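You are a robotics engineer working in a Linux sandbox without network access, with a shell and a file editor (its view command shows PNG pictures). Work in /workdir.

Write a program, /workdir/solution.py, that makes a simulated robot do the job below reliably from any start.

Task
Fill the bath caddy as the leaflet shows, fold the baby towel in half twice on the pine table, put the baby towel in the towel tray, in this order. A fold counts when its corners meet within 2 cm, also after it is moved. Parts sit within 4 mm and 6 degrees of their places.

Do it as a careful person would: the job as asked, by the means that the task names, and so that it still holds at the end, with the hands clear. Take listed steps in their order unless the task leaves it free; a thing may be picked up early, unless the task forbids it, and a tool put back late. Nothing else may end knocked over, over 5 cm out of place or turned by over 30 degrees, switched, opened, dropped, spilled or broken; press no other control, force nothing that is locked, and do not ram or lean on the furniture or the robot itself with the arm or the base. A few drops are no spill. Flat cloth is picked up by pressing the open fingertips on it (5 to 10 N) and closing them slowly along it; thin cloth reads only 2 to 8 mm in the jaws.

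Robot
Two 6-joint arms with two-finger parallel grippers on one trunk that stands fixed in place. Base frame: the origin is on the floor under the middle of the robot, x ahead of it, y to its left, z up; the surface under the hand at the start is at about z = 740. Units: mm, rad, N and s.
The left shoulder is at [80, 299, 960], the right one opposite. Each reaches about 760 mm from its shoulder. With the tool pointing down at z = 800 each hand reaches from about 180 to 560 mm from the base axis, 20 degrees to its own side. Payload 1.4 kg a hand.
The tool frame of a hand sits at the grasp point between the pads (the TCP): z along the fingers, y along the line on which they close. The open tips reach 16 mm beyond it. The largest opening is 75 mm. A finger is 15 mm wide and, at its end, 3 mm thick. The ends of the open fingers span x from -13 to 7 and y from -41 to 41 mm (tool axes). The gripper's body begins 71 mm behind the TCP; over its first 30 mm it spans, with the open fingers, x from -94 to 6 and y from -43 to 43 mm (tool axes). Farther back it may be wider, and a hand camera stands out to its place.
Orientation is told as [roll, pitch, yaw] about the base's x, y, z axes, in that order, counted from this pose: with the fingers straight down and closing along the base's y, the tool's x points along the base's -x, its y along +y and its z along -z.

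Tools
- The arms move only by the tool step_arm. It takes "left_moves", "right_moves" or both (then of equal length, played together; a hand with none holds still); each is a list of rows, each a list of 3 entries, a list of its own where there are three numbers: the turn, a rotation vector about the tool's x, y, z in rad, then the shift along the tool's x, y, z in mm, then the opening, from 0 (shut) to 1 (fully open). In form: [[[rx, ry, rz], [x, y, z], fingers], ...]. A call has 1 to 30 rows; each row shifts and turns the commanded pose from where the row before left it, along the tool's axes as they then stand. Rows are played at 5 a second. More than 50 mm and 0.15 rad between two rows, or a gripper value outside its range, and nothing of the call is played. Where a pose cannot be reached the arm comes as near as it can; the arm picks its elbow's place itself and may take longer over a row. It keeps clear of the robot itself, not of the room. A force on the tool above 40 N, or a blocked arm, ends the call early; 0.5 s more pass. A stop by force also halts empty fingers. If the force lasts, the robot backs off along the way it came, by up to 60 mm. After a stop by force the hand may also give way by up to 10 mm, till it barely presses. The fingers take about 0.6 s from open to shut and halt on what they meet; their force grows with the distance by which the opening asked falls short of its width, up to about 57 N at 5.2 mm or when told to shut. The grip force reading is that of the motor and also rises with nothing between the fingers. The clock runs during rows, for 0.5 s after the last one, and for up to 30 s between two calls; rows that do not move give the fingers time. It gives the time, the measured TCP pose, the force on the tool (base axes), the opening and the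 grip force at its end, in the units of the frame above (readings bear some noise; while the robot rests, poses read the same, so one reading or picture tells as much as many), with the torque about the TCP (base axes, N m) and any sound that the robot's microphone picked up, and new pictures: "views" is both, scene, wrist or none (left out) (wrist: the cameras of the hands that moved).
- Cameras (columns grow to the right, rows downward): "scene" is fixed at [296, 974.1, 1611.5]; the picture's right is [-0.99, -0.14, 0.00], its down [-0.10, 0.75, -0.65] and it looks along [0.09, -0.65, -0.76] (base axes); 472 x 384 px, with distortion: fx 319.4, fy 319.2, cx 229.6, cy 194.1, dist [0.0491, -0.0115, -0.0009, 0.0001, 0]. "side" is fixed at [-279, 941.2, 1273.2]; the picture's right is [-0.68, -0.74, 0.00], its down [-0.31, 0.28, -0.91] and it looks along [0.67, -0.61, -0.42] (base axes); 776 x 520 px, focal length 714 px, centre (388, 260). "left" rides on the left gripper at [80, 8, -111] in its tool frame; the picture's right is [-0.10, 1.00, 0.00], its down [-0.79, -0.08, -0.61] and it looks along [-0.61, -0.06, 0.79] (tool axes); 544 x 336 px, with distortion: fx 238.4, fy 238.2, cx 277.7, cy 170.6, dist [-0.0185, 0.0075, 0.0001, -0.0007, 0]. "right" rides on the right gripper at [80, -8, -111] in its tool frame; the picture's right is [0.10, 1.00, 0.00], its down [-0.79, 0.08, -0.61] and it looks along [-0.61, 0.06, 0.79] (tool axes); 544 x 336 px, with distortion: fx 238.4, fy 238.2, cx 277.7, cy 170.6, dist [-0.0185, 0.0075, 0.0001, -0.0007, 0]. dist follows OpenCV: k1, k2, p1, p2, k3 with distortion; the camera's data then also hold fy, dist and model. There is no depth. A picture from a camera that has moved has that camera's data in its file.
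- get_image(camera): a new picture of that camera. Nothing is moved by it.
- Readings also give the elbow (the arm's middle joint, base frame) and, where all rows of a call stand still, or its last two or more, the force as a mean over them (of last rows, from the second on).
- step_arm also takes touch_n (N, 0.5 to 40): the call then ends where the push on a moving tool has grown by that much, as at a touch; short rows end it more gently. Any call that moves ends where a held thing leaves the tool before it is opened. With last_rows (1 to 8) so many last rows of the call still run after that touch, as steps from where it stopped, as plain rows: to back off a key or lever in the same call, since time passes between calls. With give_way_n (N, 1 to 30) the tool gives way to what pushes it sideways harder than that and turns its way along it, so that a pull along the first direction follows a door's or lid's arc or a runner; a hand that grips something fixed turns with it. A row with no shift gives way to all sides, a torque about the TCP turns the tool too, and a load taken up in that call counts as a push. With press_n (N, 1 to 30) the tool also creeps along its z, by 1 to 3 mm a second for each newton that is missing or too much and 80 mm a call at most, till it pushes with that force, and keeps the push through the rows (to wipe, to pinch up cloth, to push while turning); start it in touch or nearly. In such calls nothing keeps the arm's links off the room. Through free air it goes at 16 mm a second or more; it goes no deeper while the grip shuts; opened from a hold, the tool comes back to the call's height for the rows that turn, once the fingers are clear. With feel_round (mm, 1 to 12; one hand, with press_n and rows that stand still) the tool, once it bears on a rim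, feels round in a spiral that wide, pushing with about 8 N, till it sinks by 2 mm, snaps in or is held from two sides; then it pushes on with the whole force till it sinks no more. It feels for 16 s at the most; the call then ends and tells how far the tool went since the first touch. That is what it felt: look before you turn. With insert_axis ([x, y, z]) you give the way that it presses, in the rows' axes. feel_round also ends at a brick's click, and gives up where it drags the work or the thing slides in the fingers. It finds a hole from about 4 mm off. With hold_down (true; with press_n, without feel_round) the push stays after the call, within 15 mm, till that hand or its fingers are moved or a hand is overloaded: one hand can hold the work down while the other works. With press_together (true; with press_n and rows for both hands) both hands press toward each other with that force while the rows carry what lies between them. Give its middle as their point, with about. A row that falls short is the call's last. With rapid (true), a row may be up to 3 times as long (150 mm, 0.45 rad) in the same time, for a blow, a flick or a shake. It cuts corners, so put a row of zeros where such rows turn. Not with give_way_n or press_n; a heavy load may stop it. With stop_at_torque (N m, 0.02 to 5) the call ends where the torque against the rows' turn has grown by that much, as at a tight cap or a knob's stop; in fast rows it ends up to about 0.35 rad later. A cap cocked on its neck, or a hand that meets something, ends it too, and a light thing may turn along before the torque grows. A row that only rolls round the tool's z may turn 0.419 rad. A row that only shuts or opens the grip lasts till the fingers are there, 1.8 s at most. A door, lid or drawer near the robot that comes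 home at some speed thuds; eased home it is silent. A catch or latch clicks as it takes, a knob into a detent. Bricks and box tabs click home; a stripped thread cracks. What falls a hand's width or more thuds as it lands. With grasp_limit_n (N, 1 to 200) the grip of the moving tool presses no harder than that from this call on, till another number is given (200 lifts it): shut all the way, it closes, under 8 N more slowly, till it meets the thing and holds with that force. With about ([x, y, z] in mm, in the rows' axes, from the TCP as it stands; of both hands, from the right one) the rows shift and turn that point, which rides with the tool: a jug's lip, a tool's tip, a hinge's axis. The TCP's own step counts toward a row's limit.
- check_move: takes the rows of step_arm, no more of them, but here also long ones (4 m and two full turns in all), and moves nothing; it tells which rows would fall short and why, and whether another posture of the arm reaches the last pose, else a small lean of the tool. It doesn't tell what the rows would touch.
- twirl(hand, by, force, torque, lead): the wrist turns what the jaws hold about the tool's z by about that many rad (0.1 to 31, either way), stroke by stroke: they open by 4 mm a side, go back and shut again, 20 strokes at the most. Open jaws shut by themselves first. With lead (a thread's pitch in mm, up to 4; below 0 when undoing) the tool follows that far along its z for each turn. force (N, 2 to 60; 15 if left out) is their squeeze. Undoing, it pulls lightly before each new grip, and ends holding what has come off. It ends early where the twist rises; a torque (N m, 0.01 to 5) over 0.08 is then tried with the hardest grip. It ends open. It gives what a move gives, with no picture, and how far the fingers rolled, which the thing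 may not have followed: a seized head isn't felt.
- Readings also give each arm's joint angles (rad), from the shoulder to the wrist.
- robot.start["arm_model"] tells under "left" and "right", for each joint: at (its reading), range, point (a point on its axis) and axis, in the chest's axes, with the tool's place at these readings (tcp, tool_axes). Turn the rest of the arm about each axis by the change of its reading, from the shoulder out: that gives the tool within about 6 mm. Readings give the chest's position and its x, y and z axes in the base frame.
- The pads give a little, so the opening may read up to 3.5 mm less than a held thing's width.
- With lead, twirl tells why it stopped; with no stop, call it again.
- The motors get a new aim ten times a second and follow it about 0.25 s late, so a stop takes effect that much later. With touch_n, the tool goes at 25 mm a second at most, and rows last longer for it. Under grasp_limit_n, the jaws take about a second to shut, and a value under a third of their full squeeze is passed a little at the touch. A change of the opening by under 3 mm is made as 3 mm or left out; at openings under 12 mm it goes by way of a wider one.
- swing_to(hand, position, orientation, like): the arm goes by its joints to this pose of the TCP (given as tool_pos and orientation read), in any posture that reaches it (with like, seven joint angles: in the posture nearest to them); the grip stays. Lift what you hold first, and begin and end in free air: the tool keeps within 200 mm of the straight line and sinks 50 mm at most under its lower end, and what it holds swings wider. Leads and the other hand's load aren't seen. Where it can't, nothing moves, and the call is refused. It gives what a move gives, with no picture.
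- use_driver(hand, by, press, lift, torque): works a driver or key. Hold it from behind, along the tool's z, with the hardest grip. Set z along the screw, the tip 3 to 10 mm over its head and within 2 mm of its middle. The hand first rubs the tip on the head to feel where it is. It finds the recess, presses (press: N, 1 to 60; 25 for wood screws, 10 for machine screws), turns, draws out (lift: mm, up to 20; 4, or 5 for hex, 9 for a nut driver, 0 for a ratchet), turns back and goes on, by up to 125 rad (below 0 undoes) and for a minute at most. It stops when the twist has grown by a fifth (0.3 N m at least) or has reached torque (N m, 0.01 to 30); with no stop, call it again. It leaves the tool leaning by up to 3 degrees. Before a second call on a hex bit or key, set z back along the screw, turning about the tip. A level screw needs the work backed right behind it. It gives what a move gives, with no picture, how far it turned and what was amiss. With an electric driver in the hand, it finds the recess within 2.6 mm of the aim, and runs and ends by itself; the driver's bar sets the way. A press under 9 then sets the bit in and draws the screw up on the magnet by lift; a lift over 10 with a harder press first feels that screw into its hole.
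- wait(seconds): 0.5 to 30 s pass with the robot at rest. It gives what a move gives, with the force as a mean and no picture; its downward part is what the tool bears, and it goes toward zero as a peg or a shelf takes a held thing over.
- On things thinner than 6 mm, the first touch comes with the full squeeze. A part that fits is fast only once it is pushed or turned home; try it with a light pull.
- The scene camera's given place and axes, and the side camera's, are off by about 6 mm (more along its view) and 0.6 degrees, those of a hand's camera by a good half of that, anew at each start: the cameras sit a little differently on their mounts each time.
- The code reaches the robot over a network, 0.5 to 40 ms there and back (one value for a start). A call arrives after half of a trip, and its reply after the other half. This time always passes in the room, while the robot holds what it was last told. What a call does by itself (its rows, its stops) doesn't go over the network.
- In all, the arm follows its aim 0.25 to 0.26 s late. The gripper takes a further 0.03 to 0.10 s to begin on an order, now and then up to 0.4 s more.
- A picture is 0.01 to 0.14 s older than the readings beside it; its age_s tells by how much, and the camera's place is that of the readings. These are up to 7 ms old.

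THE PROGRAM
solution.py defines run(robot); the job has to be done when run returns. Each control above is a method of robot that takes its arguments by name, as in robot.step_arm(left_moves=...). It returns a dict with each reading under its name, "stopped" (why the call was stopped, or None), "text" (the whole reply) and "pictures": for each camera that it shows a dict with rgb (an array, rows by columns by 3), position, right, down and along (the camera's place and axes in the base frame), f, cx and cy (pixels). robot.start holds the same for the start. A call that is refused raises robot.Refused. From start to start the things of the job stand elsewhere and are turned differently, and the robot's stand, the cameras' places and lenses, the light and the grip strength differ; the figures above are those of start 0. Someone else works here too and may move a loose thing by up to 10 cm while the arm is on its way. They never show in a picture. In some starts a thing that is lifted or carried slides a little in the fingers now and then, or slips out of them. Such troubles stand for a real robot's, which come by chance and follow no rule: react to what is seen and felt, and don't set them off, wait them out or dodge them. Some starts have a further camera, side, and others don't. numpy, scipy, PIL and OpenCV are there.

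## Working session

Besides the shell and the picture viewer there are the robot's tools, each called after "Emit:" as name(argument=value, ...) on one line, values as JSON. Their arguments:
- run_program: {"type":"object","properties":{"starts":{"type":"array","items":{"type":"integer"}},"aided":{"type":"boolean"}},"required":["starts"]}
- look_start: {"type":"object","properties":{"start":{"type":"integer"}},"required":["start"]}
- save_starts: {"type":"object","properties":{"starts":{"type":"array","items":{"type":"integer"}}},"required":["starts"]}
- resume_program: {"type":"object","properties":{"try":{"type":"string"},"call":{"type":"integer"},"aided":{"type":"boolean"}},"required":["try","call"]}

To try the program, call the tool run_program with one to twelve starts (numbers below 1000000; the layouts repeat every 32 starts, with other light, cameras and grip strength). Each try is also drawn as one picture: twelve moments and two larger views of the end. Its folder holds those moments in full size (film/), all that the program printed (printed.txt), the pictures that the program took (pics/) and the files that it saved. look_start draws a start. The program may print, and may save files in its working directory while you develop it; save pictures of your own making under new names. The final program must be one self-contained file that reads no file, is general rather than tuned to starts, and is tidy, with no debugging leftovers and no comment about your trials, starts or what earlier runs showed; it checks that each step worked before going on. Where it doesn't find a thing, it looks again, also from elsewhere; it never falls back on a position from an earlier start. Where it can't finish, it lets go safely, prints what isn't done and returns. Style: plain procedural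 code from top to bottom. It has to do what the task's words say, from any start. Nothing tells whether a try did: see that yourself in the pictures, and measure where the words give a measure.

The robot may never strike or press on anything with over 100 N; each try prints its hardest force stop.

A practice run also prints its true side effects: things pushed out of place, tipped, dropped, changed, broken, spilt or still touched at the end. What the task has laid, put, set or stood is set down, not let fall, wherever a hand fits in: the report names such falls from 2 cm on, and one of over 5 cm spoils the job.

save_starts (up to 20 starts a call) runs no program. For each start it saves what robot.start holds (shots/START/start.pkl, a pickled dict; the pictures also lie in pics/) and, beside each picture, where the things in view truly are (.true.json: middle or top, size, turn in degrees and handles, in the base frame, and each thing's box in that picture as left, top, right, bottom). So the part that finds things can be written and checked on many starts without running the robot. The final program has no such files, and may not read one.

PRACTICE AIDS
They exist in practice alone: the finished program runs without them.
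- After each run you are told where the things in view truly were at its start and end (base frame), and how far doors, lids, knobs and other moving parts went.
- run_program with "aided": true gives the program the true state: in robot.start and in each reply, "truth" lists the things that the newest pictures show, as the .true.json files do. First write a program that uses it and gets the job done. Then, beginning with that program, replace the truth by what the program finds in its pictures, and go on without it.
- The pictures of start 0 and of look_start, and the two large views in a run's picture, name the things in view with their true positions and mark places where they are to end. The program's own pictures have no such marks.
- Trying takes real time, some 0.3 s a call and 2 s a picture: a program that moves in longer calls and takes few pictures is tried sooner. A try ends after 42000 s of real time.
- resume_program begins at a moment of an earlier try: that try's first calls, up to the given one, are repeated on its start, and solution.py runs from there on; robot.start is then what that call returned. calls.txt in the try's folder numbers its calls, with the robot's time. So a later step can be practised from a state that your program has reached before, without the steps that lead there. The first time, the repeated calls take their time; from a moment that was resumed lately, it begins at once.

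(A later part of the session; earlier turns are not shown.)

```bash
cd /workdir && cat src/p3_see.py src/p4_things.py
```

```text
# ------------------------------------------------------------ seeing things
# A thing is a list of convex parts, each with its corner points and its colours.

WOOD = np.float32([0.8, 0.675, 0.49])
HUES = {"yellow": (49, 9, 0.62), "orange": (21, 9, 0.66), "red": (0, 9, 0.52), "pink": (341, 11, 0.34),
        "lilac": (295, 50, 0.14), "blue": (216, 11, 0.42), "sky": (196, 14, 0.25), "teal": (165, 28, 0.24),
        "green": (108, 24, 0.42), "beech": (32, 7, 0.47), "pine": (35, 9, 0.24)}


def ramp(values, middle, width):
    return np.clip((values - middle) / width + 0.5, 0, 1)


def balance(view):
    """Give the view its picture with the light and the colour cast taken out, judged by the table's wood."""
    soft = cv2.GaussianBlur(view.rgb.astype(np.float32), (0, 0), 0.6) / 255
    hue, saturation, value = cv2.split(cv2.cvtColor(soft, cv2.COLOR_RGB2HSV))
    wood = (hue > 22) & (hue < 48) & (saturation > 0.25) & (saturation < 0.62) & (value > 0.25) & ~view.hidden
    if (wood & (value < 0.97)).sum() > 1500:
        wood &= value < 0.97
    wood &= value > 0.8 * np.percentile(value[wood], 60) if wood.sum() > 500 else False
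    view.image = soft * (WOOD / np.median(soft[wood], 0) if wood.any() else 1)
    view.hsv, view.maps = cv2.split(cv2.cvtColor(view.image, cv2.COLOR_RGB2HSV)), {}
    return view


def colour_map(view, colours, roughly=False):
    """How much each pixel has the first of some colours; the others count half."""
    if (colours, roughly) not in view.maps:
        hue, saturation, value = view.hsv
        if " " in colours:
            first, other = colours.split(" ", 1)
            chart = np.maximum(colour_map(view, first, roughly), 0.5 * colour_map(view, other))
        elif colours == "white":
            chart = ramp(-saturation, -0.28 if roughly else -0.2, 0.1) * ramp(value, 0.42, 0.15)
        else:
            middle, width, least = np.multiply(HUES[colours], (1, 1, 0.55)) + (0, 20, 0) if roughly else HUES[colours]
            chart = ramp(-np.abs(wrap(hue - middle, 360)), -width, 6) * ramp(saturation, least, 0.12) * ramp(value, 0.14, 0.08)
        view.maps[colours, roughly] = chart.astype(np.float32)
    return view.maps[colours, roughly]


def turned(*rings, sides=28):
    """The corner points of a turned shape with these (height, radius) rings."""
    angles = np.linspace(0, 2 * np.pi, sides, endpoint=False)
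    return np.array([[r * np.cos(a), r * np.sin(a), z] for z, r in rings for a in angles]) * [1.003, 1.003, 1]


def oval(centre, radii):
    angles = np.linspace(-np.pi / 2, np.pi / 2, 11)
    return turned(*zip(np.sin(angles), np.cos(angles)), sides=20) * 1.005 * np.array(radii) + centre


def block(length, width, *rings):
    """The corner points of a box with these (height, corner radius, inset) rings."""
    return np.array([[np.sign(np.cos(a)) * (length / 2 - r) + (r - inset) * np.cos(a),
                      np.sign(np.sin(a)) * (width / 2 - r) + (r - inset) * np.sin(a), z]
                     for z, r, inset in rings
                     for a in (np.arange(4)[:, None] * np.pi / 2 + np.linspace(0.01, np.pi / 2 - 0.01, 5)).ravel()])


def plate(length, width, height):
    return np.array([[x * length / 2, y * width / 2, z] for x in (-1, 1) for y in (-1, 1) for z in (0, height)])


def facing(view, parts, pose):
    """The parts, a plate as those of its faces that are not seen from behind or so slantwise that they shine."""
    points, colours = parts[0]
    if len(points) > 8:
        return parts
    eye = placed(view.p, invert(pose))
    faces = [points[list(face)] for face in ((1, 5, 7, 3), (0, 2, 6, 4), (0, 1, 3, 2), (4, 6, 7, 5), (0, 4, 5, 1), (2, 3, 7, 6))]
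    return [(face, colours) for face in faces if unit(face.mean(0) - points.mean(0)) @ unit(eye - face.mean(0)) > 0.13]


def hulls(view, parts, pose):
    """For each part, the corner points that bound it in the picture, and their pixels."""
    found = []
    for points, _ in parts:
        local = (placed(points, pose) - view.p) @ view.R
        order = cv2.convexHull(np.float32(local[:, :2] / np.maximum(local[:, 2:], 1)), returnPoints=False)[:, 0]
        found.append((points[order], project(view, placed(points[order], pose))))
    return found


def silhouette(view, parts, pose, grow=0):
    mask = np.zeros(view.hidden.shape, np.uint8)
    for _, pixels in hulls(view, parts, pose):
        cv2.fillPoly(mask, [np.int32(pixels * 4)], 1, shift=2)
    return cv2.dilate(mask, np.ones((2 * grow + 1, 2 * grow + 1))) > 0


def outline(view, parts, pose, screens):
    """For each part, points along the edges that it shows, their pixels, the way out of it and its colours."""
    parts = facing(view, parts, pose)
    rims = hulls(view, parts, pose)
    depths = [np.linalg.norm(placed(points.mean(0), pose) - view.p) for points, _ in parts]
    edges = []
    for k, (points, pixels) in enumerate(rims):
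        points, pixels = np.vstack([points, points[:1]]), np.vstack([pixels, pixels[:1]])
        run = np.r_[0, np.cumsum(np.linalg.norm(np.diff(pixels, axis=0), axis=1) + 1e-6)]
        at = np.linspace(0, run[-1], int(np.clip(run[-1] / 2.5, 12, 160)), endpoint=False)
        points, before, after = (np.column_stack([np.interp(at + lead, run, axis, period=run[-1]) for axis in points.T])
                                 for lead in (0, -0.7, 0.7))
        pixels = project(view, placed(points, pose))
        along = project(view, placed(after, pose)) - project(view, placed(before, pose))
        outward = along[:, ::-1] * [1, -1] / (np.linalg.norm(along, axis=1)[:, None] + 1e-9)
        keep = in_sight(view, pixels, 4) & ~screened(view.p, placed(points, pose), screens)
        for j, (_, other) in enumerate(rims):
            if j != k and (depths[j] < depths[k] or parts[j][1] == parts[k][1]):
                keep &= np.array([cv2.pointPolygonTest(np.float32(other), spot, True) < -0.8 for spot in pixels.tolist()])
        edges.append((points[keep], pixels[keep], outward[keep], parts[k][1]))
    return edges


def find_edges(view, colours, pixels, outward, search):
    """How far out from each pixel the picture shows the edge of a part, and how sure that is (0 to 1)."""
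    offsets = np.arange(-search - 3, search + 3.01, 0.5)
    spots = pixels[:, None] + offsets[:, None] * outward[:, None]
    along = outward[:, None, ::-1] * [1, -1]
    profiles = sum(sample(view.image, spots + k * along) for k in (-1, 0, 1)) / 3
    change = np.linalg.norm(profiles[:, 7:-3] - profiles[:, 3:-7], axis=2)
    colour = np.array([sample(colour_map(view, colours), spots), 0.5 * sample(colour_map(view, colours, True), spots)])
    fitting = 0.15 + np.clip(np.maximum(colour[..., :-10], 0.8 * colour[..., 3:-7]) - colour[..., 10:], 0, 0.85).max(0)
    worth = np.minimum(change / 0.12, 1) * fitting
    peak = np.zeros(change.shape, bool)
    peak[:, 1:-1] = (change[:, 1:-1] >= change[:, :-2]) & (change[:, 1:-1] > change[:, 2:])
    k = (peak * worth * (1 + change) * (1 - 0.3 * np.abs(offsets[5:-5]) / search)).argmax(1).clip(1, change.shape[1] - 2)
    i = np.arange(len(k))
    a, b, c = change[i, k - 1], change[i, k], change[i, k + 1]
    return offsets[5 + k] + 0.25 * np.clip((a - c) / (a - 2 * b + c - 1e-6), -1, 1), (peak * worth)[i, k]


def freedom(pose, shifts, turns, frame=None):
    """The ways in which a pose may be wrong: so many mm along and mrad about the axes of a frame."""
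    origin, axes = frame or (pose[0], np.eye(3))
    ways = [np.r_[axis * size, 0, 0, 0] for axis, size in zip(axes.T, shifts)]
    return np.array(ways + [size * np.r_[np.cross(axis, pose[0] - origin) * 1e-3, axis] for axis, size in zip(axes.T, turns)]).T


def fit_outline(views, parts, pose, ways, screens, searches=(8, 5, 3, 2, 2), sheen=0.1):
    """Fit a thing's outline from a guess of its pose; sheen is by how many pixels its sides may seem to give way.
    Gives the pose, the share of the outline in sight that the pictures bear out, and the number of points in sight."""
    change = np.zeros(8)
    for search in searches:
        at = shifted(pose, ways @ change[:6])
        rows, gaps, weights, plain = [], [], [], []
        for view in views:
            for points, pixels, outward, colours in outline(view, parts, at, screens):
                if len(points):
                    found, sure = find_edges(view, colours, pixels, outward, search)
                    moves = [((project(view, placed(points, shifted(at, 0.05 * e))) - pixels) * outward).sum(1) / 0.05 for e in np.eye(6)]
                    rows.append(np.c_[np.column_stack(moves) @ ways, np.full(len(sure), 0.3), sheen * outward[:, 0] ** 2])
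                    gaps.append(rows[-1][:, 6:] @ change[6:] - found)
                    weights.append(sure)
                    plain.append(np.full(len(sure), 0.3 if colours == "beech" else 1))
        if sum(map(len, gaps)) < 12:
            return pose, 0.0, 0
        J, gaps, weights = np.vstack(rows), np.concatenate(gaps), np.concatenate(weights)
        step = robust_step(J, gaps, max(search / 3.5, 0.55), np.eye(8), change, weights / 2)[0]
        change += step
    agree = (np.abs(gaps + J @ step) < 1.1) * np.minimum(weights / 0.4, 1)
    return shifted(pose, ways @ change[:6]), np.average(agree, weights=np.concatenate(plain)), len(agree)

# ---------------------------------------------------------------- the things
# Each has its frame at the middle of its foot. A grip is the point that is held, how far the
# tips reach past it, the width there, the directions in which the jaws may close and how little
# it is liked. A release is a lift and a tilt off the place that make room for the fingers.

FLOOR = 6.0
YAWS = 24
ANY_WAY, ACROSS_Y, ACROSS_X = range(YAWS), (0, YAWS // 2), (YAWS // 4, 3 * YAWS // 4)


def new_thing(name, place, parts, solids, grips, **traits):
    traits = dict(dict(alike=YAWS, socket=False, rim=34.0, foot=0.0, stand=None, squeeze=35.0, sway=(12, 8, 25), releases=[], fallen=[rot_x(np.pi / 2)]), **traits)
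    return Record(name=name, place=np.array([*place, FLOOR]), parts=parts, solids=solids, grips=grips,
                  points=np.vstack([points for points, _ in parts]), pose=None, placed=False, alarms=0, spurned=[], **traits)


def bottle(name, colours, x, r, h):
    body = turned((2.7, 0.955 * r), (h - 40, 0.965 * r), (h - 31, 0.73 * r + 2.7), (h - 23.5, 0.36 * r + 6.4), (h - 18, 9.7))
    return new_thing(name, (x, 40), [(body, colours), (turned((h - 18, 12), (h - 2, 12), (h, 10)), "white")],
                     [(0, 0, r, r, r, 0, h - 32), (0, 0, *[r / 2 + 6.5] * 3, 0, h - 22), (0, 0, 12, 12, 12, 0, h)],
                     [((0, 0, z), 11, 2 * r, ANY_WAY, 0) for z in range(max(h - 48, 54), 52, -16)] + [((0, 0, h - 9), 8, 24, ANY_WAY, 4)], socket=True)


def divider(name, x):
    return new_thing(name, (x, -29), [(plate(4, 73.2, 44.7) + 0.9 * UP, "teal")], [(0, 0, 2, 37, 0, 0, 46)],
                     [((0, 0, 35), 14, 4, ACROSS_X, 0)], alike=2, socket=True, rim=27.0, foot=6.0, stand=(0, 0, 9, 28, 0, -6, 15),
                     squeeze=45.0, fallen=[rot_y(np.pi / 2)])


def leaflet_parts():
    """The things for the caddy, in the leaflet's order."""
    body = np.maximum(oval((0, 0, 13.7), (25.5, 18.7, 18.4)), [-99, -99, 0])
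    return [
        divider("first divider", -55), divider("second divider", 21),
        new_thing("soap", (-93, -29), [(block(52, 36, (0, 12, 1.5), (3, 12, 0.6), (12, 12, 0), (23, 12, 1.9)), "lilac")],
                  [(0, 0, 26, 18, 10, 0, 24)], [((0, 0, 12), 8, 36, ACROSS_Y, 0), ((0, 0, 14), 5, 52, ACROSS_X, 1)],
                  alike=2, squeeze=20.0, releases=[(9, rot_y(-0.12)), (13, rot_y(-0.12)), (18, rot_y(-0.08))]),
        new_thing("cream jar", (-17, -29), [(turned((34, 22.7), (44, 22.7), (46, 20.5)), "red"), (turned((1.4, 22.1), (34, 22.1)), "white")],
                  [(0, 0, 23, 23, 23, 0, 47)], [((0, 0, 38), 10, 46, ANY_WAY, 0)], fallen=[rot_x(np.pi / 2), rot_x(np.pi)]),
        new_thing("duck", (59, -29), [(body, "yellow"), (oval((11, 0, 37), [12] * 3), "yellow"), (oval((-21.3, 0, 25.6), [5.6] * 3), "yellow"),
                                      (oval((25.3, 0, 34.8), (4.9, 5.8, 2.6)), "orange")],
                  [(0, 0, 26, 19, 19, 0, 27), (11, 0, 12, 12, 12, 0, 49)],
                  [((0, 0, 14), 10, 37, ACROSS_Y, 0), ((11, 0, 37), 6, 24, [k for k in ANY_WAY if k % 12 not in (4, 5, 6, 7, 8)], 12)],
                  alike=1, squeeze=8.0, sway=(16, 16, 150), fallen=[rot_x(1.4), rot_x(-1.4)]),
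        bottle("bath foam bottle", "yellow white", -101, 20, 125), bottle("shampoo bottle", "blue", -45, 18.5, 118),
        bottle("body milk bottle", "pink white", 11, 17, 108), bottle("massage oil bottle", "green", 67, 15, 98),
        new_thing("hairbrush", (116, -35), [(oval((8.1, 0, 105), (8.1, 14, 14)), "white"), (oval((0, 0, 105), (6, 16, 16)), "beech"),
                                            (turned((1, 7.2), (79, 7.3), (89, 5.3)), "beech")],
                  [(0, 0, 7.5, 7.5, 7.5, 0, 88), (4, 0, 11, 15, 6, 88, 120)], [((4, 0, 104), 14, 20, ACROSS_X, 0)],
                  alike=1, socket=True, sway=(50, 25, 25), foot=5.0, stand=(0, 31, 22, 52, 0, -5, 27), fallen=[rot_y(-np.pi / 2), rot_y(np.pi / 2)]),
        new_thing("thermometer", (116, 37), [(turned((9.5, 4.8), (13.5, 6.25), (99, 6.25), (102.5, 5), (104, 3.5)), "orange")], [(0, 0, 6.5, 6.5, 6.5, 0, 104)],
                  [((0, 0, 60), 12, 13, ANY_WAY, 0), ((0, 0, 88), 12, 13, ANY_WAY, 2)], socket=True, foot=5.0, stand=(0, 0, 22, 22, 22, -5, 27))]


CADDY_SOLIDS = [(0, 40, 133, 31, 0, 0, 40), (115, 0, 18, 71, 0, 0, 40), (0, -69, 133, 2, 0, 0, 33), (-131, 0, 2, 71, 0, 0, 33),
                *[(x, y, 7, 3.5, 0, 0, 33) for x in (-55, 21) for y in (-63.5, 5.5)]]
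LEAFLET_SLOPE = 0.47
LEAFLET_SOLID = (100, 0, 100, 212, 0, 0, 300)
ROBOT_SOLIDS = [(40, 0, 135, 450, 0, 780, 878), (60, 300, 55, 55, 50, 860, 1000), (60, -300, 55, 55, 50, 860, 1000)]


def is_upright(pose):
    return pose[1][2, 2] > 0.97


def probe_scores(views, probes, spots, turn):
    """How well points of known colours bear out each of some places, for a thing turned so."""
    total, count = np.zeros(len(spots)), np.full(len(spots), 0.4)
    for view in views:
        for points, colours in probes:
            pixels = project(view, spots[:, None] + points @ turn.T).reshape(len(spots), -1, 2)
            seen = in_sight(view, pixels) / (len(points) * len(probes))
            total += (sample(colour_map(view, colours), pixels) * seen).sum(1)
            count += seen.sum(1)
    return total / count


def grid(centre, half_x, half_y, step):
    return centre + np.array([[x, y, 0] for x in np.arange(-half_x, half_x + 1, step) for y in np.arange(-half_y, half_y + 1, step)])


def colour_spots(views, thing, height, known):
    """Places near which a picture shows a patch of the thing's colour, of about its size, each with that picture."""
    points, colours = thing.parts[0]
    size = np.sort(np.ptp(points, axis=0))[1:].prod()
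    spots = []
    for view in views:
        patch = (colour_map(view, colours.split()[0]) > 0.5) & ~view.hidden
        _, _, stats, middles = cv2.connectedComponentsWithStats(cv2.morphologyEx(np.uint8(patch), cv2.MORPH_OPEN, np.ones((2, 2))))
        for area, spot in zip(stats[1:, 4], on_level(view, middles, TABLE + height)[1:]):
            share = area * (np.linalg.norm(spot - view.p) / view.focal[0]) ** 2 / size
            if area > 14 and 0.06 < share < 5 and 130 < spot[0] < 860 and -150 < spot[1] < 1000:
                spots.append((min(share, 1) - screened(view.p, 3 * spot[None] - 2 * view.p, known)[0], spot, view))
    chosen = []
    for _, spot, view in sorted(spots, key=lambda item: -item[0]):
        if all(np.linalg.norm(spot - other) > 25 or view is not seen_in for other, seen_in in chosen):
            chosen.append((spot, view))
    return chosen[:18]


def colour_probes(thing):
    """Points spread through each part of a thing, with its colours."""
    random = np.random.default_rng(0)
    return [(random.dirichlet(np.full(len(points), 1.0 / len(points)), 30) @ points, colours) for points, colours in thing.parts]


def fit_resting(views, thing, pose, spread, screens, doubt=1):
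    """Fit a resting thing in each picture; doubt is how far the cameras' heights and tilts may be off, in their usual errors.
    Gives the best picture's pose and share, the most points in sight, and how much all the pictures together speak for it."""
    tilt, rise = (5 * doubt, 1.5 * doubt) if is_upright(pose) else (120, 4)
    fits = [fit_outline([view], thing.parts, pose, freedom(pose, [spread, spread, rise], [tilt, tilt, 150]), screens, (12, 8, 5, 3, 2, 2))
            for view in views if in_sight(view, project(view, placed(thing.points, pose))).any()]
    pose, share, _ = max(fits, key=lambda fit: (fit[1] - 0.3) * min(fit[2], 70), default=(pose, 0, 0))
    return Record(pose=pose, share=share, count=max((fit[2] for fit in fits), default=0),
                  support=sum((fit[1] - 0.3) * min(fit[2], 70) for fit in fits))


def search_thing(views, thing, tip, others, hints):
    """The best fit of a thing anywhere on the table, standing (tip is no turn) or tipped over, or None."""
    standing = tip[2, 2] > 0.9
    lift = thing.foot if standing else -(thing.points @ tip[2]).min()
    middle, solids = thing.parts[0][0].mean(0), gather(others)
    probes = colour_probes(thing)
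    yaws = np.linspace(0, 2 * np.pi / (thing.alike if standing else 1), 1 if standing and thing.alike == YAWS else YAWS, endpoint=False)

    def is_free(pose):
        return clearance(np.array([[*placed(middle, pose), 0]]), solids) > 2

    guesses = []
    for spot, view in colour_spots(views, thing, lift + middle @ tip[2], solids) + [(spot, None) for spot in hints]:
        options = []
        for turn in (rot_z(yaw) @ tip for yaw in yaws):
            spots = grid(np.r_[(spot - turn @ middle)[:2], TABLE + lift], *[21 if len(yaws) > 1 else 48] * 2, 3)
            scores = probe_scores(views, probes, spots, turn) + (probe_scores([view], probes, spots, turn) if view else 0.5)
            options.append((scores.max(), (spots[scores.argmax()], turn)))
        guesses += sorted((option for option in options if is_free(option[1])), key=lambda item: -item[0])[:3]
    fits = [fit_resting(views, thing, pose, 10, gather(others + [(pose, [thing.stand])]) if standing and thing.stand else solids)
            for score, pose in sorted(guesses, key=lambda item: -item[0])[:14] if score > 0.6]
    return max((fit for fit in fits if is_free(fit.pose) and fit.share > 0.45 and fit.support > 6), key=lambda fit: fit.support, default=None)


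def find_leaflet(views):
    """The pose of the leaflet's foot: white above it, wood before and beside it."""
    margin = [[LEAFLET_SLOPE * z, y, z] for z in (7, 14) for y in range(-200, 201, 25)] + [[LEAFLET_SLOPE * z, y, z] for z in (40, 80, 120) for y in (-203, 203)]
    wood = [[-9, y, 0] for y in range(-200, 201, 25)] + [[x, y, 0] for x in (0, 5, 10, 15) for y in (-222, 222)]
    probes = [(np.array(margin, float), "white"), (np.array(wood, float), "pine")]
    spots = grid(np.array([700, 400, TABLE]), 200, 300, 10)
    scores = [(probe_scores(views, probes, spots, rot_z(yaw)), yaw) for yaw in np.radians(np.arange(-36, 37, 3))]
    best, yaw = max(scores, key=lambda item: item[0].max())
    return (spots[best.argmax()], rot_z(yaw)), best.max()
```

```bash
cd /workdir && cat src/p5_plan.py
```

```text
# ------------------------------------------------------------------ planning

LEANS = np.arange(-1.3, 1.31, 0.1)
APPROACH = 70.0
GRIP_GAP, RELEASE_GAP = 7.0, 2.0
PALM = np.array([[x, y, -70, 17] for x in (-79, -56, -32, -9) for y in (-28, 0, 28)] + [[-44, 0, z, 33] for z in (-100, -130, -166)]
                + [[x, 8, -125, 16] for x in (5, 30, 55)] + [[88, 8, -118, 23]], float)


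def finger_spheres(opening):
    """Spheres (x, y, z, radius) that fill the two fingers."""
    spheres = []
    for z in (14.5, 10, 5, 0, -6, -13, -21, -30, -40, -52):
        radius = np.interp(z, [-47, -27, -7, 3, 16], [23, 15, 9, 6, 3]) / 2
        back = np.interp(z, [-48, -42, -33, -7, 16], [-93, -63, -45, -23, -5])
        spheres += [[x, side * (opening / 2 + radius), z, radius] for side in (1, -1)
                    for x in np.linspace(back + radius, 7 - radius, int((7 - back) / max(2 * radius, 7)) + 2)]
    return np.array(spheres)


def hand_spheres(opening):
    return np.vstack([finger_spheres(opening), PALM])


def arm_spheres(arm, q, spheres):
    """The tool's spheres and those of the wrist and forearm, in the room."""
    p, R, points, axes = chain(arm, q + arm.offsets)
    links = [[*points[4] - 63 * axes[4], 42], [*points[3], 48], [*0.7 * points[3] + 0.3 * points[2], 45]]
    return np.vstack([np.c_[spheres[:, :3] @ R.T + p, spheres[:, 3]], links])


def bodies(world, but=()):
    """The pose and solids of all that is known to stand about."""
    found = [((np.zeros(3), np.eye(3)), ROBOT_SOLIDS), (world.caddy, CADDY_SOLIDS), *world.stands.values()]
    if world.leaflet is not None:
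        found.append(((world.leaflet[0], world.leaflet[1] @ rot_y(np.arctan(LEAFLET_SLOPE))), [LEAFLET_SOLID]))
    return found + [(thing.pose, thing.solids) for thing in world.things
                    if thing.pose is not None and all(thing is not other for other in but)]


def obstacles(world, but=()):
    return gather(bodies(world, but))


def in_caddy(world, point):
    return np.abs(placed(point, invert(world.caddy))[:2] / [133, 71]).max() < 1


def grip_gap(world, thing):
    """How far from each side of a thing the open jaws come down."""
    return 4.0 if in_caddy(world, thing.pose[0]) and not thing.socket else GRIP_GAP


def lowest(spheres):
    return (spheres[:, 2] - spheres[:, 3]).min()


def grasps_of(thing):
    """Every way to hold a thing, with the tool's pose in the thing's frame; those that leave its foot out of sight
    are disliked, and so are those like one that has failed."""
    own = gather([((np.zeros(3), np.eye(3)), thing.solids)])
    grasps = []
    for number, (point, bite, width, ways, dislike) in enumerate(thing.grips):
        for way in ways:
            for step, lean in enumerate(LEANS):
                R = tool_axes(2 * np.pi * way / YAWS, lean)
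                p = point - R[:, 2] * (16 - bite)
                if clearance(np.c_[PALM[:, :3] @ R.T + p, PALM[:, 3]], own) > 1:
                    across, _, along = (placed(thing.points, invert((p, R))) - [80, 8, -111]).T
                    unseen = np.clip(((across / along).max() + 0.12) / 0.03, 0, 3) ** 2
                    tried = sum(number == key[0] and abs(wrap(way - key[1], YAWS)) < 3 and abs(step - key[2]) < 3 for key in thing.spurned)
                    grasps.append(Record(key=(number, way, step), tool=(p, R), point=np.array(point, float), width=width,
                                         dislike=dislike + unseen + 4 * tried))
    return grasps


def grasp_cost(arm, solids, pose, grasp, spheres, lift):
    """How awkward it is to come to a thing at this pose with open jaws, and to lift it; inf if it can't be done."""
    p, R = compose(pose, grasp.tool)
    if R[2, 2] > -0.2 or abs(R[2, 1]) > 0.3:
        return np.inf
    postures = []
    for offset in (0 * UP, lift * UP, -APPROACH * R[:, 2], lift / 2 * UP, -APPROACH / 2 * R[:, 2]):
        postures.append(motors_for(arm, p + offset, R))
        if slack(postures[-1]) < 0.035:
            return np.inf
    spheres = np.vstack([arm_spheres(arm, q, spheres) for q in postures])
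    free, room, bend = clearance(spheres, solids), min(map(slack, postures)), min(elbow_bend(arm, q) for q in postures)
    if free < 0 or lowest(spheres) < TABLE + 0.5:
        return np.inf
    return ((max(10 - free, 0) / 3) ** 2 + (max(0.15 - room, 0) / 0.07) ** 2 + (max(1.15 - bend, 0) / 0.25) ** 2
            + 3 * (1 + R[2, 2]) * (3 if R[2, 0] > 0 else 1) + (postures[0][5] / 2) ** 2)


def grasp_costs(arm, solids, pose, grasps, gap, lift):
    hands = {width: hand_spheres(min(width + 2 * gap, 75)) for width in {grasp.width for grasp in grasps}}
    return np.array([grasp_cost(arm, solids, pose, grasp, hands[grasp.width], lift) for grasp in grasps])


def ways_to_put(arm, solids, thing, grasps, pose, lift):
    """For each grasp, the cost of setting the thing at a pose or at the best one that is alike, and that pose."""
    costs = dict(zip((grasp.key for grasp in grasps), grasp_costs(arm, solids, pose, grasps, RELEASE_GAP, lift)))
    best = [min((costs.get((number, (way + turn) % YAWS, step), np.inf), turn) for turn in range(0, YAWS, YAWS // thing.alike))
            for number, way, step in (grasp.key for grasp in grasps)]
    return np.array([cost for cost, _ in best]), [(pose[0], pose[1] @ rot_z(2 * np.pi * turn / YAWS)) for _, turn in best]


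def place_of(caddy, thing):
    return compose(caddy, (thing.place, np.eye(3)))


def cheapest(picks, puts, grasps, final):
    costs, poses = puts
    k = (picks + costs).argmin()
    return Record(cost=picks[k] + costs[k], grasp=grasps[k], goal=poses[k], final=final)


def free_spot(solids, avoid=()):
    """An empty spot of the table within easy reach, away from the points to avoid."""
    def worth(spot):
        gap = min([clearance(np.array([[*spot + 20 * UP, 0]]), solids), *(np.linalg.norm(spot - point) - 130 for point in avoid)])
        return min(gap, 90) - 0.1 * np.linalg.norm(spot[:2] - [350, 350])
    return max(grid(np.array([430, 500, TABLE]), 90, 240, 15), key=worth)


def halts(world, thing, solids):
    """Standing poses at which a thing may be gripped anew: turned where it stands or at its place, or at a free spot."""
    turns = [rot_z(turn) for turn in np.radians([-120, -90, -60, -30, 30, 60, 90, 120])]
    if thing.foot:
        p, R = place_of(world.caddy, thing)
        return [(p, turn @ R) for turn in turns if thing.alike == 1]
    spot = free_spot(solids)
    return ([(thing.pose[0], turn @ rot_z(yaw_of(thing.pose[1]))) for turn in turns if is_upright(thing.pose) and thing.alike < YAWS]
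            + [(spot, rot_z(yaw)) for yaw in np.arange(0, 2 * np.pi / thing.alike - 0.01, np.pi / 6)])


def plan_transfer(arm, world, thing, gone=()):
    """The grasp for a thing and the pose to bring it to: its place or, where no grasp does for both, a halt on the way."""
    solids, grasps = obstacles(world, [thing, *gone]), grasps_of(thing)
    dislikes = np.array([grasp.dislike for grasp in grasps])
    picks = grasp_costs(arm, solids, thing.pose, grasps, grip_gap(world, thing), 45) + dislikes
    steep = (np.abs(LEANS[[grasp.key[2] for grasp in grasps]]) - 0.4).clip(0) * 15 * len(thing.spurned) * thing.socket
    puts = []
    for lift, tilt in [(0, np.eye(3)), *thing.releases]:
        costs, poses = ways_to_put(arm, solids, thing, grasps, compose(place_of(world.caddy, thing), (lift * UP, tilt)), 50 - lift)
        puts.append((costs + lift / 3 + steep, poses))
    plans = [cheapest(picks, put, grasps, True) for put in puts]
    last = np.min([costs for costs, _ in puts], 0) + dislikes
    if min(plan.cost for plan in plans) > 10 + picks.min() + last.min():
        for halt in halts(world, thing, solids):
            costs, poses = ways_to_put(arm, solids, thing, grasps, halt, 50 if thing.foot else 30)
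            if halt[0] is thing.pose[0]:
                costs, poses = grasp_costs(arm, solids, halt, grasps, GRIP_GAP, 5), [halt] * len(grasps)
            plans.append(cheapest(picks, (costs, poses), grasps, bool(thing.foot)))
            if np.isfinite(plans[-1].cost):
                plans[-1].cost += 8 + (grasp_costs(arm, solids, halt, grasps, GRIP_GAP, 45) + last).min()
    return min(plans, key=lambda plan: plan.cost)


def plan_aside(arm, world, thing, avoid):
    solids, grasps = obstacles(world, [thing]), grasps_of(thing)
    picks = grasp_costs(arm, solids, thing.pose, grasps, GRIP_GAP, 45) + [grasp.dislike for grasp in grasps]
    spot = free_spot(solids, avoid)
    return min((cheapest(picks, ways_to_put(arm, solids, thing, grasps, (spot, rot_z(yaw)), 30), grasps, False)
                for yaw in np.arange(0, 2 * np.pi / thing.alike - 0.01, np.pi / 4)), key=lambda plan: plan.cost)


def next_move(arm, world, thing):
    """The thing to move and its plan: this one, or first another that stands in the hand's way."""
    plan = plan_transfer(arm, world, thing)
    ends = [thing.pose[0], place_of(world.caddy, thing)[0]]
    ends += [end - 120 * rot_z(heading(arm, end))[:, 0] for end in ends]
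    loose = [other for other in world.things if other is not thing and other.pose is not None and not other.placed and not other.foot]
    loose.sort(key=lambda other: min(np.linalg.norm(other.pose[0] - end) for end in ends))
    for count in range(1, len(loose) + 1 if plan.cost > 20 else 0):
        if plan_transfer(arm, world, thing, loose[:count]).cost < min(plan.cost - 12, 30):
            aside = plan_aside(arm, world, loose[count - 1], ends)
            if np.isfinite(aside.cost):
                return loose[count - 1], aside
    if not np.isfinite(plan.cost):
        raise Trouble("no way to grip the " + thing.name + " was found")
    return thing, plan


def raised(arm, q, spheres, height):
    """A posture above the given one in which the spheres are over a height, leaning as far as that takes."""
    p, R = forward(arm, q + arm.offsets)
    turn = rot_z(heading(arm, p))
    for lean in sorted(np.arange(-0.7, 0.91, 0.05), key=abs):
        leaned = turn @ rot_y(-lean) @ turn.T @ R
        rise = max(height - p[2] - ((spheres[:, :3] @ leaned[2]) - spheres[:, 3]).min(), 0)
        above = motors_for(arm, p + rise * UP, leaned)
        if slack(above) > 0.02:
            return above
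    return q


def route(arm, solids, spheres, goal, least):
    """Postures to a goal on the lowest way over a least height that keeps the spheres clear."""
    def gap(q):
        body = arm_spheres(arm, q, spheres)
        return min(clearance(body, solids), lowest(body) - TABLE)

    wanted, ways = min(22, gap(arm.q) - 2, gap(goal) - 2), []
    for height in np.arange(least, TABLE + 231, 20):
        stops = [arm.q, raised(arm, arm.q, spheres, height), raised(arm, goal, spheres, height), goal]
        legs = [joint_line(a, b, 0.06) for a, b in zip(stops, stops[1:])]
        ways.append((min(min(map(gap, legs[0] + legs[2])) - wanted, min(map(gap, legs[1])) - 22), legs))
        if ways[-1][0] >= 0:
            break
    return max(ways, key=lambda way: way[0])[1]
```

```bash
cd /workdir && cat src/p6_caddy.py
```

```text
# --------------------------------------------------------- filling the caddy

OVER_ALL = TABLE + 145
SURVEY = [((260, 330, 990), 0, -0.1), ((270, 620, 990), 0.5, 0.1), ((430, 600, 1000), 0.4, 0.4), ((430, 330, 1000), 0, 0.15)]
FURTHER = [((400, 120, 990), -0.2, 0.2), ((230, 170, 1000), -0.3, -0.05), ((330, 480, 990), 1.3, 0.1), ((370, 740, 990), 0.9, 0.65),
           ((540, 450, 990), 0.2, 0.45), ((450, 380, 960), -1.0, 0.1)]


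def carried_spheres(arm, thing=None, held=None):
    spheres = hand_spheres(max(arm.grip * 75, arm.width))
    if thing:
        points = placed(thing.points[::len(thing.points) // 70 + 1], held)
        spheres = np.vstack([spheres, np.c_[points, np.ones(len(points))]])
    return spheres


def travel(arm, world, pose, thing=None, held=None):
    """Go over to above a tool pose. Gives the postures that lead down to it."""
    goal = motors_for(arm, *pose)
    if slack(goal) < 0:
        raise Trouble("a pose is out of reach")
    up, over, down = route(arm, obstacles(world, [thing]), carried_spheres(arm, thing, held), goal, TABLE + 60 if thing else OVER_ALL)
    follow((arm, up + over), rest=2, learn=0.15)
    return down


def levelled(pose):
    return pose[0], rot_z(yaw_of(pose[1]))


def note_pose(world, thing, pose):
    thing.pose = pose
    if thing.stand and is_upright(pose) and not in_caddy(world, pose[0]):
        world.stands[thing.name] = (levelled(pose), [thing.stand])


def refit(views, world, thing):
    """Fit a resting thing anew, from where it was and from where its colours are. Gives the share of its
    outline that the pictures bear out; inf if too little of it is in sight."""
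    p, R = thing.pose
    if is_upright(thing.pose):
        p, R = levelled((np.r_[p[:2], TABLE + (FLOOR if in_caddy(world, p) else thing.foot)], R))
    screens = obstacles(world, [thing])
    fit = fit_resting(views, thing, (p, R), 10, screens, 2)
    spots = np.r_[fit.pose[0][:2], p[2]] + grid(np.zeros(3), 27, 27, 3) @ rot_z(yaw_of(fit.pose[1])).T
    scores = probe_scores(views, colour_probes(thing), spots, fit.pose[1])
    if scores.max() > scores[len(scores) // 2] + 0.04:
        other = fit_resting(views, thing, (spots[scores.argmax()], R), 10, screens, 2)
        fit = other if other.share > fit.share + 0.05 and other.support > fit.support + 3 else fit
    if fit.count >= 25 and fit.share > 0.45 and np.linalg.norm(fit.pose[0] - p) < 42:
        note_pose(world, thing, fit.pose)
    return fit.share if fit.count >= 45 or fit.share > 0.45 else np.inf


def see_caddy(view, world, caddy, spread, screens):
    """The caddy's pose as this picture shows it, from a guess; the world's caddy follows it."""
    for doubt in (spread, 8):
        fit, share, count, _ = fit_caddy(view, caddy, [doubt, doubt, doubt / 2 + 1, 8, 8, 4 * doubt], (2 * doubt + 3, 6, 4, 2, 2), screens)
        if share > 0.55 and count > 30:
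            move_caddy(world, fit)
            return fit
    if share < 0.35 and in_sight(view, project(view, placed(CADDY_EDGES[0], caddy))).sum() > 170:
        raise Trouble("the caddy is not where it was")
    return caddy


def move_caddy(world, pose):
    level = np.r_[pose[0][:2], TABLE], rot_z(yaw_of(pose[1]))
    for thing in world.things:
        if thing.placed:
            thing.pose = compose(level, compose(invert(world.caddy), thing.pose))
    world.caddy = level


def contents(world, held=(), moved=(np.zeros(3), np.eye(3))):
    """The solids of the things, with those in the caddy moved by a pose."""
    found = [*held] + [(compose(moved, thing.pose) if thing.placed else thing.pose, thing.solids) for thing in world.things if thing.pose is not None]
    return gather(found) if found else None


def locate_caddy(views, world):
    """Find the caddy anew if it has been moved."""
    def best_fit(poses):
        screens = [contents(world, [], compose(pose, invert(world.caddy))) for pose in poses]
        return max((fit_caddy(view, pose, [8, 8, 4, 8, 8, 50], (16, 10, 6, 4, 2, 2), screen) for view in views for pose, screen in zip(poses, screens)),
                   key=lambda fit: fit[1] * fit[2])

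    fit = best_fit([world.caddy])
    if fit[1] < 0.55 or fit[2] < 70:
        top = [[x, y, 40] for x in range(-128, 129, 16) for y in (13, 67)] + [[x, y, 40] for x in (103, 129) for y in range(-66, 10, 12)]
        wood = [[x, y, 0] for x in range(-128, 129, 16) for y in (-85, 85)] + [[x, y, 0] for x in (-147, 147) for y in range(-64, 65, 16)]
        probes, spots = [(np.array(top, float), "white"), (np.array(wood, float), "pine")], grid(world.caddy[0], 132, 132, 6)
        scores = [(probe_scores(views, probes, spots, turn), turn) for turn in (world.caddy[1] @ rot_z(yaw) for yaw in np.radians(np.arange(-45, 46, 3)))]
        fit = best_fit([(spots[score.argmax()], turn) for score, turn in sorted(scores, key=lambda item: -item[0].max())[:5]])
    if fit[1] > 0.55 and fit[2] > 70:
        move_caddy(world, fit[0])


def locate(views, world, tipped):
    """Find in the pictures whichever things are not where they were known to be."""
    locate_caddy(views, world)
    for thing in world.things:
        if thing.pose is not None and not thing.placed and refit(views, world, thing) < 0.3:
            thing.pose = None
    for thing in sorted((thing for thing in world.things if thing.pose is None), key=lambda thing: (thing.foot, -thing.solids[0][6])):
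        beside = [p + 55 * rot_z(turn)[:, 0] for (p, _), _ in world.stands.values() for turn in np.arange(8) * np.pi / 4]
        fits = [search_thing(views, thing, np.eye(3), bodies(world), beside if thing.stand else [])]
        fits += [search_thing(views, thing, tip, bodies(world), []) for tip in thing.fallen if tipped]
        if any(fits):
            note_pose(world, thing, max(filter(None, fits), key=lambda fit: fit.support).pose)


def survey(arm, world):
    """Look over the table, and from further places while a thing is missing."""
    views, world.doubted = [], False
    for places in (SURVEY, FURTHER):
        for point, yaw, lean in places:
            follow((arm, travel(arm, world, (np.array(point, float), tool_axes(yaw, lean)))), rest=2, learn=0.15)
            views.append(look(arm))
        if world.leaflet is None:
            world.leaflet = find_leaflet(views)[0]
        locate(views, world, places is FURTHER)
        if all(thing.pose is not None for thing in world.things):
            return


def as_planned(arm, world, thing, planned):
    """Look, and tell whether the thing and its neighbours are where the plan took them to be."""
    view = look(arm)
    for other in world.things:
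        near = other.pose is not None and not other.placed and other.alarms < 2 and np.linalg.norm(other.pose[0] - planned[0]) < 220
        if (near or other is thing) and refit([view], world, other) < (0.25 if other is thing else 0.1):
            other.pose, other.alarms, world.doubted = None, other.alarms + 1, True
            return False
    return np.linalg.norm(thing.pose[0] - planned[0]) < 28


def back_out(arm, distance=APPROACH):
    p, R = tool_pose(arm)
    follow((arm, line(arm, (p, R), (p - distance * R[:, 2], R), 18)), learn=0.15)


def holds(arm, grasp):
    return max(grasp.width - 7, 0.4) < arm.width < grasp.width + 5


def pick_up(arm, world, thing, grasp):
    """Grip a thing. Gives its pose in the tool's frame, or None if things were not as planned."""
    planned, opening = thing.pose, min(grasp.width + 2 * grip_gap(world, thing), 75)
    arm.grip = opening / 75
    p, R = compose(planned, grasp.tool)
    down = travel(arm, world, (p - APPROACH * R[:, 2], R))
    if len(down) > 1 and not as_planned(arm, world, thing, planned):
        return None
    follow((arm, down), rest=2)
    for back in (30, 0):
        if not as_planned(arm, world, thing, planned):
            back_out(arm, APPROACH - 30 if back == 0 else 1)
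            return None
        p, R = compose(thing.pose, grasp.tool)
        move(arm, p - back * R[:, 2], R, -14 * R[:, 2], within=3.0 if back else 1.8, step=15)
    set_fingers(arm, 0, grasp_limit_n=thing.squeeze)
    if not holds(arm, grasp):
        set_fingers(arm, opening)
        back_out(arm)
        return None
    return see_gripped(look(arm), world, thing, grasp)


def hand_freedom(view, pose, grasp, shifts, turns):
    """How a held thing's pose may be wrong: across the jaws, between them and away from the camera,
    and turned about the gripped point sideways, about the closing line and about the upright."""
    point, closing = placed(grasp.point, pose), view.tool[1][:, 1]
    return np.hstack([freedom(pose, shifts, [], (point, axes_about(closing, pose[0] - view.p))),
                      freedom(pose, [], turns, (point, axes_about(closing, UP)))])


def see_gripped(view, world, thing, grasp):
    """The pose in the tool's frame of a thing that the jaws have just shut on."""
    closing = view.tool[1][:, 1]
    pose = thing.pose[0] - closing * ((placed(grasp.point, thing.pose) - view.tool[0]) @ closing), thing.pose[1]
    ways = hand_freedom(view, pose, grasp, [1.5, 0.8, 0.5], thing.sway)
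    fit, share, _ = fit_outline([view], thing.parts, pose, ways, obstacles(world, [thing]), (8, 5, 3, 2, 2), sheen=0.5)
    return compose(invert(view.tool), fit if share > 0.4 else pose)


def axes_about(y, z):
    """Axes with this y, and their z as near as can be to the given one."""
    x = unit(np.cross(y, z))
    return np.column_stack([x, y, np.cross(x, y)])


def see_in_hand(view, world, thing, grasp, gripped):
    """The held thing's pose in the tool's frame, from a picture, and whether it has slid since it was gripped.
    Its distance from the camera shows least well, and is changed only by a slide."""
    pose, closing, screens = compose(view.tool, gripped), view.tool[1][:, 1], obstacles(world, [thing])
    ways = hand_freedom(view, pose, grasp, [1.0, 0.8, 1.0], np.multiply(thing.sway, (1, 1.5, 0.4)))
    firm = slid = fit_outline([view], thing.parts, pose, ways, screens, (5, 3, 2, 2), sheen=0.5)
    if firm[1] < 0.75:
        ways = freedom(pose, [1.0, 0.8, 6], np.maximum(thing.sway, (0, 70, 0)), (placed(grasp.point, pose), axes_about(closing, UP)))
        slid = fit_outline([view], thing.parts, pose, ways, screens, (20, 14, 8, 5, 3, 2, 2), sheen=0.5)
    if slid[1] > max(firm[1] + 0.12, 0.45):
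        return compose(invert(view.tool), slid[0]), True
    return compose(invert(view.tool), firm[0]) if firm[1] > 0.35 else gripped, False


def likeliest_error(ray, misses, rim):
    """The error of a held thing's measured foot that is most worth allowing for, when the foot met the rim
    at these measured offsets from its place. It is largest along the camera's ray."""
    draws = np.random.default_rng(0).standard_t(4, (1200, 4))
    errors = 0.8 * draws[:, :3] + 2.5 * draws[:, 3:] * ray
    weights = np.ones(len(errors))
    for offset in misses:
        weights *= 1 - 0.85 * ramp(-np.linalg.norm((offset + errors)[:, :2], axis=1), -1.6, 1.8)
    if misses:
        weights *= 0.02 + np.exp(-((np.clip(np.median(misses, 0)[2] - rim + 0.7, -6, 6) + errors[:, 2]) / 3) ** 2)
    near = np.exp(-((errors[:, None, :2] - errors[:, :2]) ** 2).sum(2) / 3) * weights
    best = near.sum(1).argmax()
    return np.r_[errors[best, :2], np.average(errors[:, 2], weights=near[best])] if misses else np.zeros(3)


def let_go(arm, world, thing, grasp):
    """Open as far as the neighbours allow, and back out."""
    solids = obstacles(world, [thing])
    gap = next((gap for gap in (8, 6, 4, 3) if clearance(arm_spheres(arm, arm.q, hand_spheres(grasp.width + 2 * gap)), solids) > 2), RELEASE_GAP)
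    set_fingers(arm, min(grasp.width + 2 * gap, 75), rows=2)
    back_out(arm)


def put_down(arm, world, thing, plan, hold):
    """Carry the held thing to the plan's goal and set it down there. Where it meets a rim it is lifted,
    and tried where the touches so far leave the most hope."""
    inside, caddy, error, misses = compose(invert(world.caddy), plan.goal), world.caddy, np.zeros(3), []
    tight = thing.socket and (plan.final or thing.stand is not None)
    rim = thing.rim if plan.final else thing.stand[6] if tight else 0
    hover = max(rim, 34) + 5 if tight else 50 + FLOOR - inside[0][2] if plan.final else 10

    def tool_at(height):
        p, R = compose(caddy, inside) if plan.final else plan.goal
        return compose((p + height * UP - error, R), invert(hold.seen))

    def measure(spread):
        nonlocal caddy
        view = look(arm)
        if not holds(arm, plan.grasp):
            raise Trouble("it slipped out of the fingers")
        hold.seen, slid = see_in_hand(view, world, thing, plan.grasp, hold.gripped)
        if slid:
            hold.gripped = hold.seen
            misses.clear()
        if plan.final:
            caddy = see_caddy(view, world, caddy, spread, contents(world, [(compose(view.tool, hold.seen), thing.solids)]))
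        return unit(compose(view.tool, hold.seen)[0] - view.p)

    measure(3)
    down = travel(arm, world, tool_at(56), thing, hold.seen)
    if len(down) > 1:
        measure(5)
    follow((arm, down), rest=2)
    for attempt in range(14 if tight else 6):
        error = likeliest_error(measure(4 if attempt == 0 else 2), misses, rim)
        for again in range(3):
            move(arm, *tool_at(hover), 12 * UP, within=1.0 if tight else 1.6, step=15, about=hold.seen[0])
            if tight and attempt == again == 0:
                measure(2)
            if np.linalg.norm(miss(arm, *tool_at(hover), hold.seen[0])[:2]) < (1.1 if tight else 2):
                break
        offset = hover * UP + sink(arm, *tool_at(hover), hold.seen[0], hover + (1 if thing.socket else 3))
        if tight and 8 <= offset[2] < rim - 5:
            offset += sink(arm, *tool_pose(arm), hold.seen[0], offset[2] - 2)
        if offset[2] < 8 and (tight or not plan.final or np.linalg.norm(offset[:2]) < 2.3):
            thing.pose = compose(tool_pose(arm), hold.seen)
            return let_go(arm, world, thing, plan.grasp)
        if offset[2] >= 8:
            misses.append(offset - error)
        follow((arm, line(arm, tool_pose(arm), tool_at(hover + 6), 9, hold.seen[0])), learn=0)
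    raise Trouble("it did not go into its place")


def look_at_caddy(arm, world, postures):
    """Pictures from some postures (None: from here), with their poses set right by what they show of the caddy."""
    views, fits = [], []
    for q in postures:
        if q is not None:
            follow((arm, travel(arm, world, forward(arm, q + arm.offsets))), rest=2)
        views.append(look(arm))
        fits.append(see_caddy(views[-1], world, world.caddy, 4, contents(world)))
    for view, fit in zip(views, fits):
        view.p, view.R = compose(compose(world.caddy, invert(fit)), (view.p, view.R))
    return views


def sits_right(views, world, thing):
    """Measure a thing at its place in the caddy, and tell whether it sits right; None if too little of it is in sight."""
    place = place_of(world.caddy, thing)
    start = place[0], rot_z(yaw_of(thing.pose[1]))
    middle = (thing.points.max(0) + thing.points.min(0)) / 2 * UP
    tilt = 60 if thing.socket and len(views) > 1 else 25
    ways = freedom(start, [3, 3, 1.2] if thing.socket else [5, 5, 1.2], [tilt, tilt, 100], (place[0] + 20 * UP, np.eye(3)))
    pose, share, count = fit_outline(views, thing.parts, start, ways, obstacles(world, [thing]))
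    if count < 25:
        return None
    thing.pose = pose if share > 0.33 else None
    off = np.linalg.norm((placed(middle, pose) - place[0])[:2])
    turn = abs(wrap(yaw_of(pose[1]) - yaw_of(place[1]), 2 * np.pi / thing.alike)) if thing.alike < YAWS else 0
    wobbles = thing.name == "thermometer" and len(views) > 1 and pose[1][2, 2] < np.cos(0.07)
    return share > 0.33 and (off < 2.9 or thing.socket) and turn < 0.08 and not wobbles


def overlooks(arm, world, thing):
    """Postures, one from each side, in which the hand's camera has the steepest and freest view of a thing's place."""
    place, solids, best = place_of(world.caddy, thing), obstacles(world, [thing]), {}
    points = placed(thing.points[::len(thing.points) // 40 + 1], place)
    for yaw, lean, aside in product(np.arange(-1.8, 1.9, 0.4), np.arange(0, 1, 0.1), (-0.6, -0.3, 0, 0.3, 0.6)):
        R = rot_z(heading(arm, place[0])) @ rot_y(-lean) @ tool_axes(yaw)
        ray = R @ unit(np.array([-0.25, aside, 0.95]))
        eye = points.mean(0) - 290 * ray
        p = eye - R @ arm.mount[0]
        q = motors_for(arm, p, R)
        if slack(q) > 0.05 and elbow_bend(arm, q) > 0.8 and p[2] > OVER_ALL + 20:
            best[yaw > 0] = min(best.get(yaw > 0, (9, q)), (ray[2] + screened(eye, points, solids).mean(), q), key=lambda item: item[0])
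    return [q for _, q in best.values()]


def is_in_place(arm, world, thing):
    """Check a thing that has just been put in; where the first look leaves a doubt, also from above."""
    put = thing.pose
    verdict = sits_right(look_at_caddy(arm, world, [None]), world, thing)
    if not verdict and not thing.socket:
        thing.pose = put
        verdict = sits_right(look_at_caddy(arm, world, overlooks(arm, world, thing)), world, thing)
    return verdict in (True, None)


def lift(arm, height):
    p, R = tool_pose(arm)
    follow((arm, line(arm, (p, R), (p + height * UP, R), 12)))


def turn_in_place(arm, world, thing, plan, held):
    """Give the held thing the plan's direction, a little lifted, and set it down where it stood."""
    rise, start = 18 if thing.socket else 5, tool_pose(arm)
    p, R = compose((placed(held[0], start), plan.goal[1]), invert(held))
    stops = [start, (start[0] + rise * UP, start[1]), (p + rise * UP, R), (p, R)]
    follow((arm, [q for a, b in zip(stops, stops[1:]) for q in line(arm, a, b, 15, held[0])]), learn=0)
    thing.pose = compose(tool_pose(arm), held)
    let_go(arm, world, thing, plan.grasp)


def transfer(arm, world, thing, plan):
    """Carry out one plan; a thing that can't be set down there is put back. Tells whether it could be gripped."""
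    near = np.linalg.norm((plan.goal[0] - thing.pose[0])[:2]) < (5 if thing.socket else 15) and is_upright(thing.pose)
    held = pick_up(arm, world, thing, plan.grasp)
    if held is None:
        return False
    if near and (not plan.final or thing.name == "hairbrush"):
        turn_in_place(arm, world, thing, plan, held)
        return True
    hold, back = Record(gripped=held, seen=held), Record(grasp=plan.grasp, goal=levelled(compose(tool_pose(arm), held)), final=False)
    was_upright, thing.pose, thing.placed = is_upright(thing.pose), None, False
    try:
        lift(arm, 45)
        put_down(arm, world, thing, plan, hold)
    except Trouble:
        if holds(arm, plan.grasp) and arm.grip == 0 and was_upright:
            put_down(arm, world, thing, back, hold)
        raise
    return True


def recover(arm, world):
    """Lower whatever is still held till it rests, let go and get clear."""
    p, R = tool_pose(arm)
    try:
        if arm.grip == 0 and arm.width > 0.4:
            sink(arm, p, R, np.zeros(3), min(p[2] - TABLE - 15, 90))
    except Trouble as trouble:
        print("While letting go: %s" % trouble)
    try:
        set_fingers(arm, min(arm.width + 6, 75), rows=2)
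        back_out(arm, 40)
    except Trouble as trouble:
        print("While getting clear: %s" % trouble)
    world.doubted = True


def fill_in(arm, world, thing):
    """Bring one thing to its place in the caddy."""
    for attempt in range(8):
        if thing.pose is None or world.doubted:
            survey(arm, world)
        if thing.pose is None:
            raise Trouble("the " + thing.name + " was not found")
        moved, plan = next_move(arm, world, thing)
        try:
            if transfer(arm, world, moved, plan) and plan.final:
                thing.placed = is_in_place(arm, world, thing)
        except Trouble as trouble:
            print("While moving the %s: %s" % (moved.name, trouble))
            moved.spurned.append(plan.grasp.key)
            recover(arm, world)
        if thing.placed:
            return
    raise Trouble("the " + thing.name + " is not in its place")


def fill_caddy(arm, world):
    """Put all things into the caddy, look it over, and set right what doesn't sit right."""
    for attempt in range(4):
        for thing in world.things:
            if not thing.placed:
                fill_in(arm, world, thing)
        views = look_at_caddy(arm, world, calibration_postures(arm, world.caddy, 4))
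        for thing in world.things:
            thing.placed = sits_right(views, world, thing) in (True, None)
        if all(thing.placed for thing in world.things):
            return
    raise Trouble("not all things sit right in the caddy")
```

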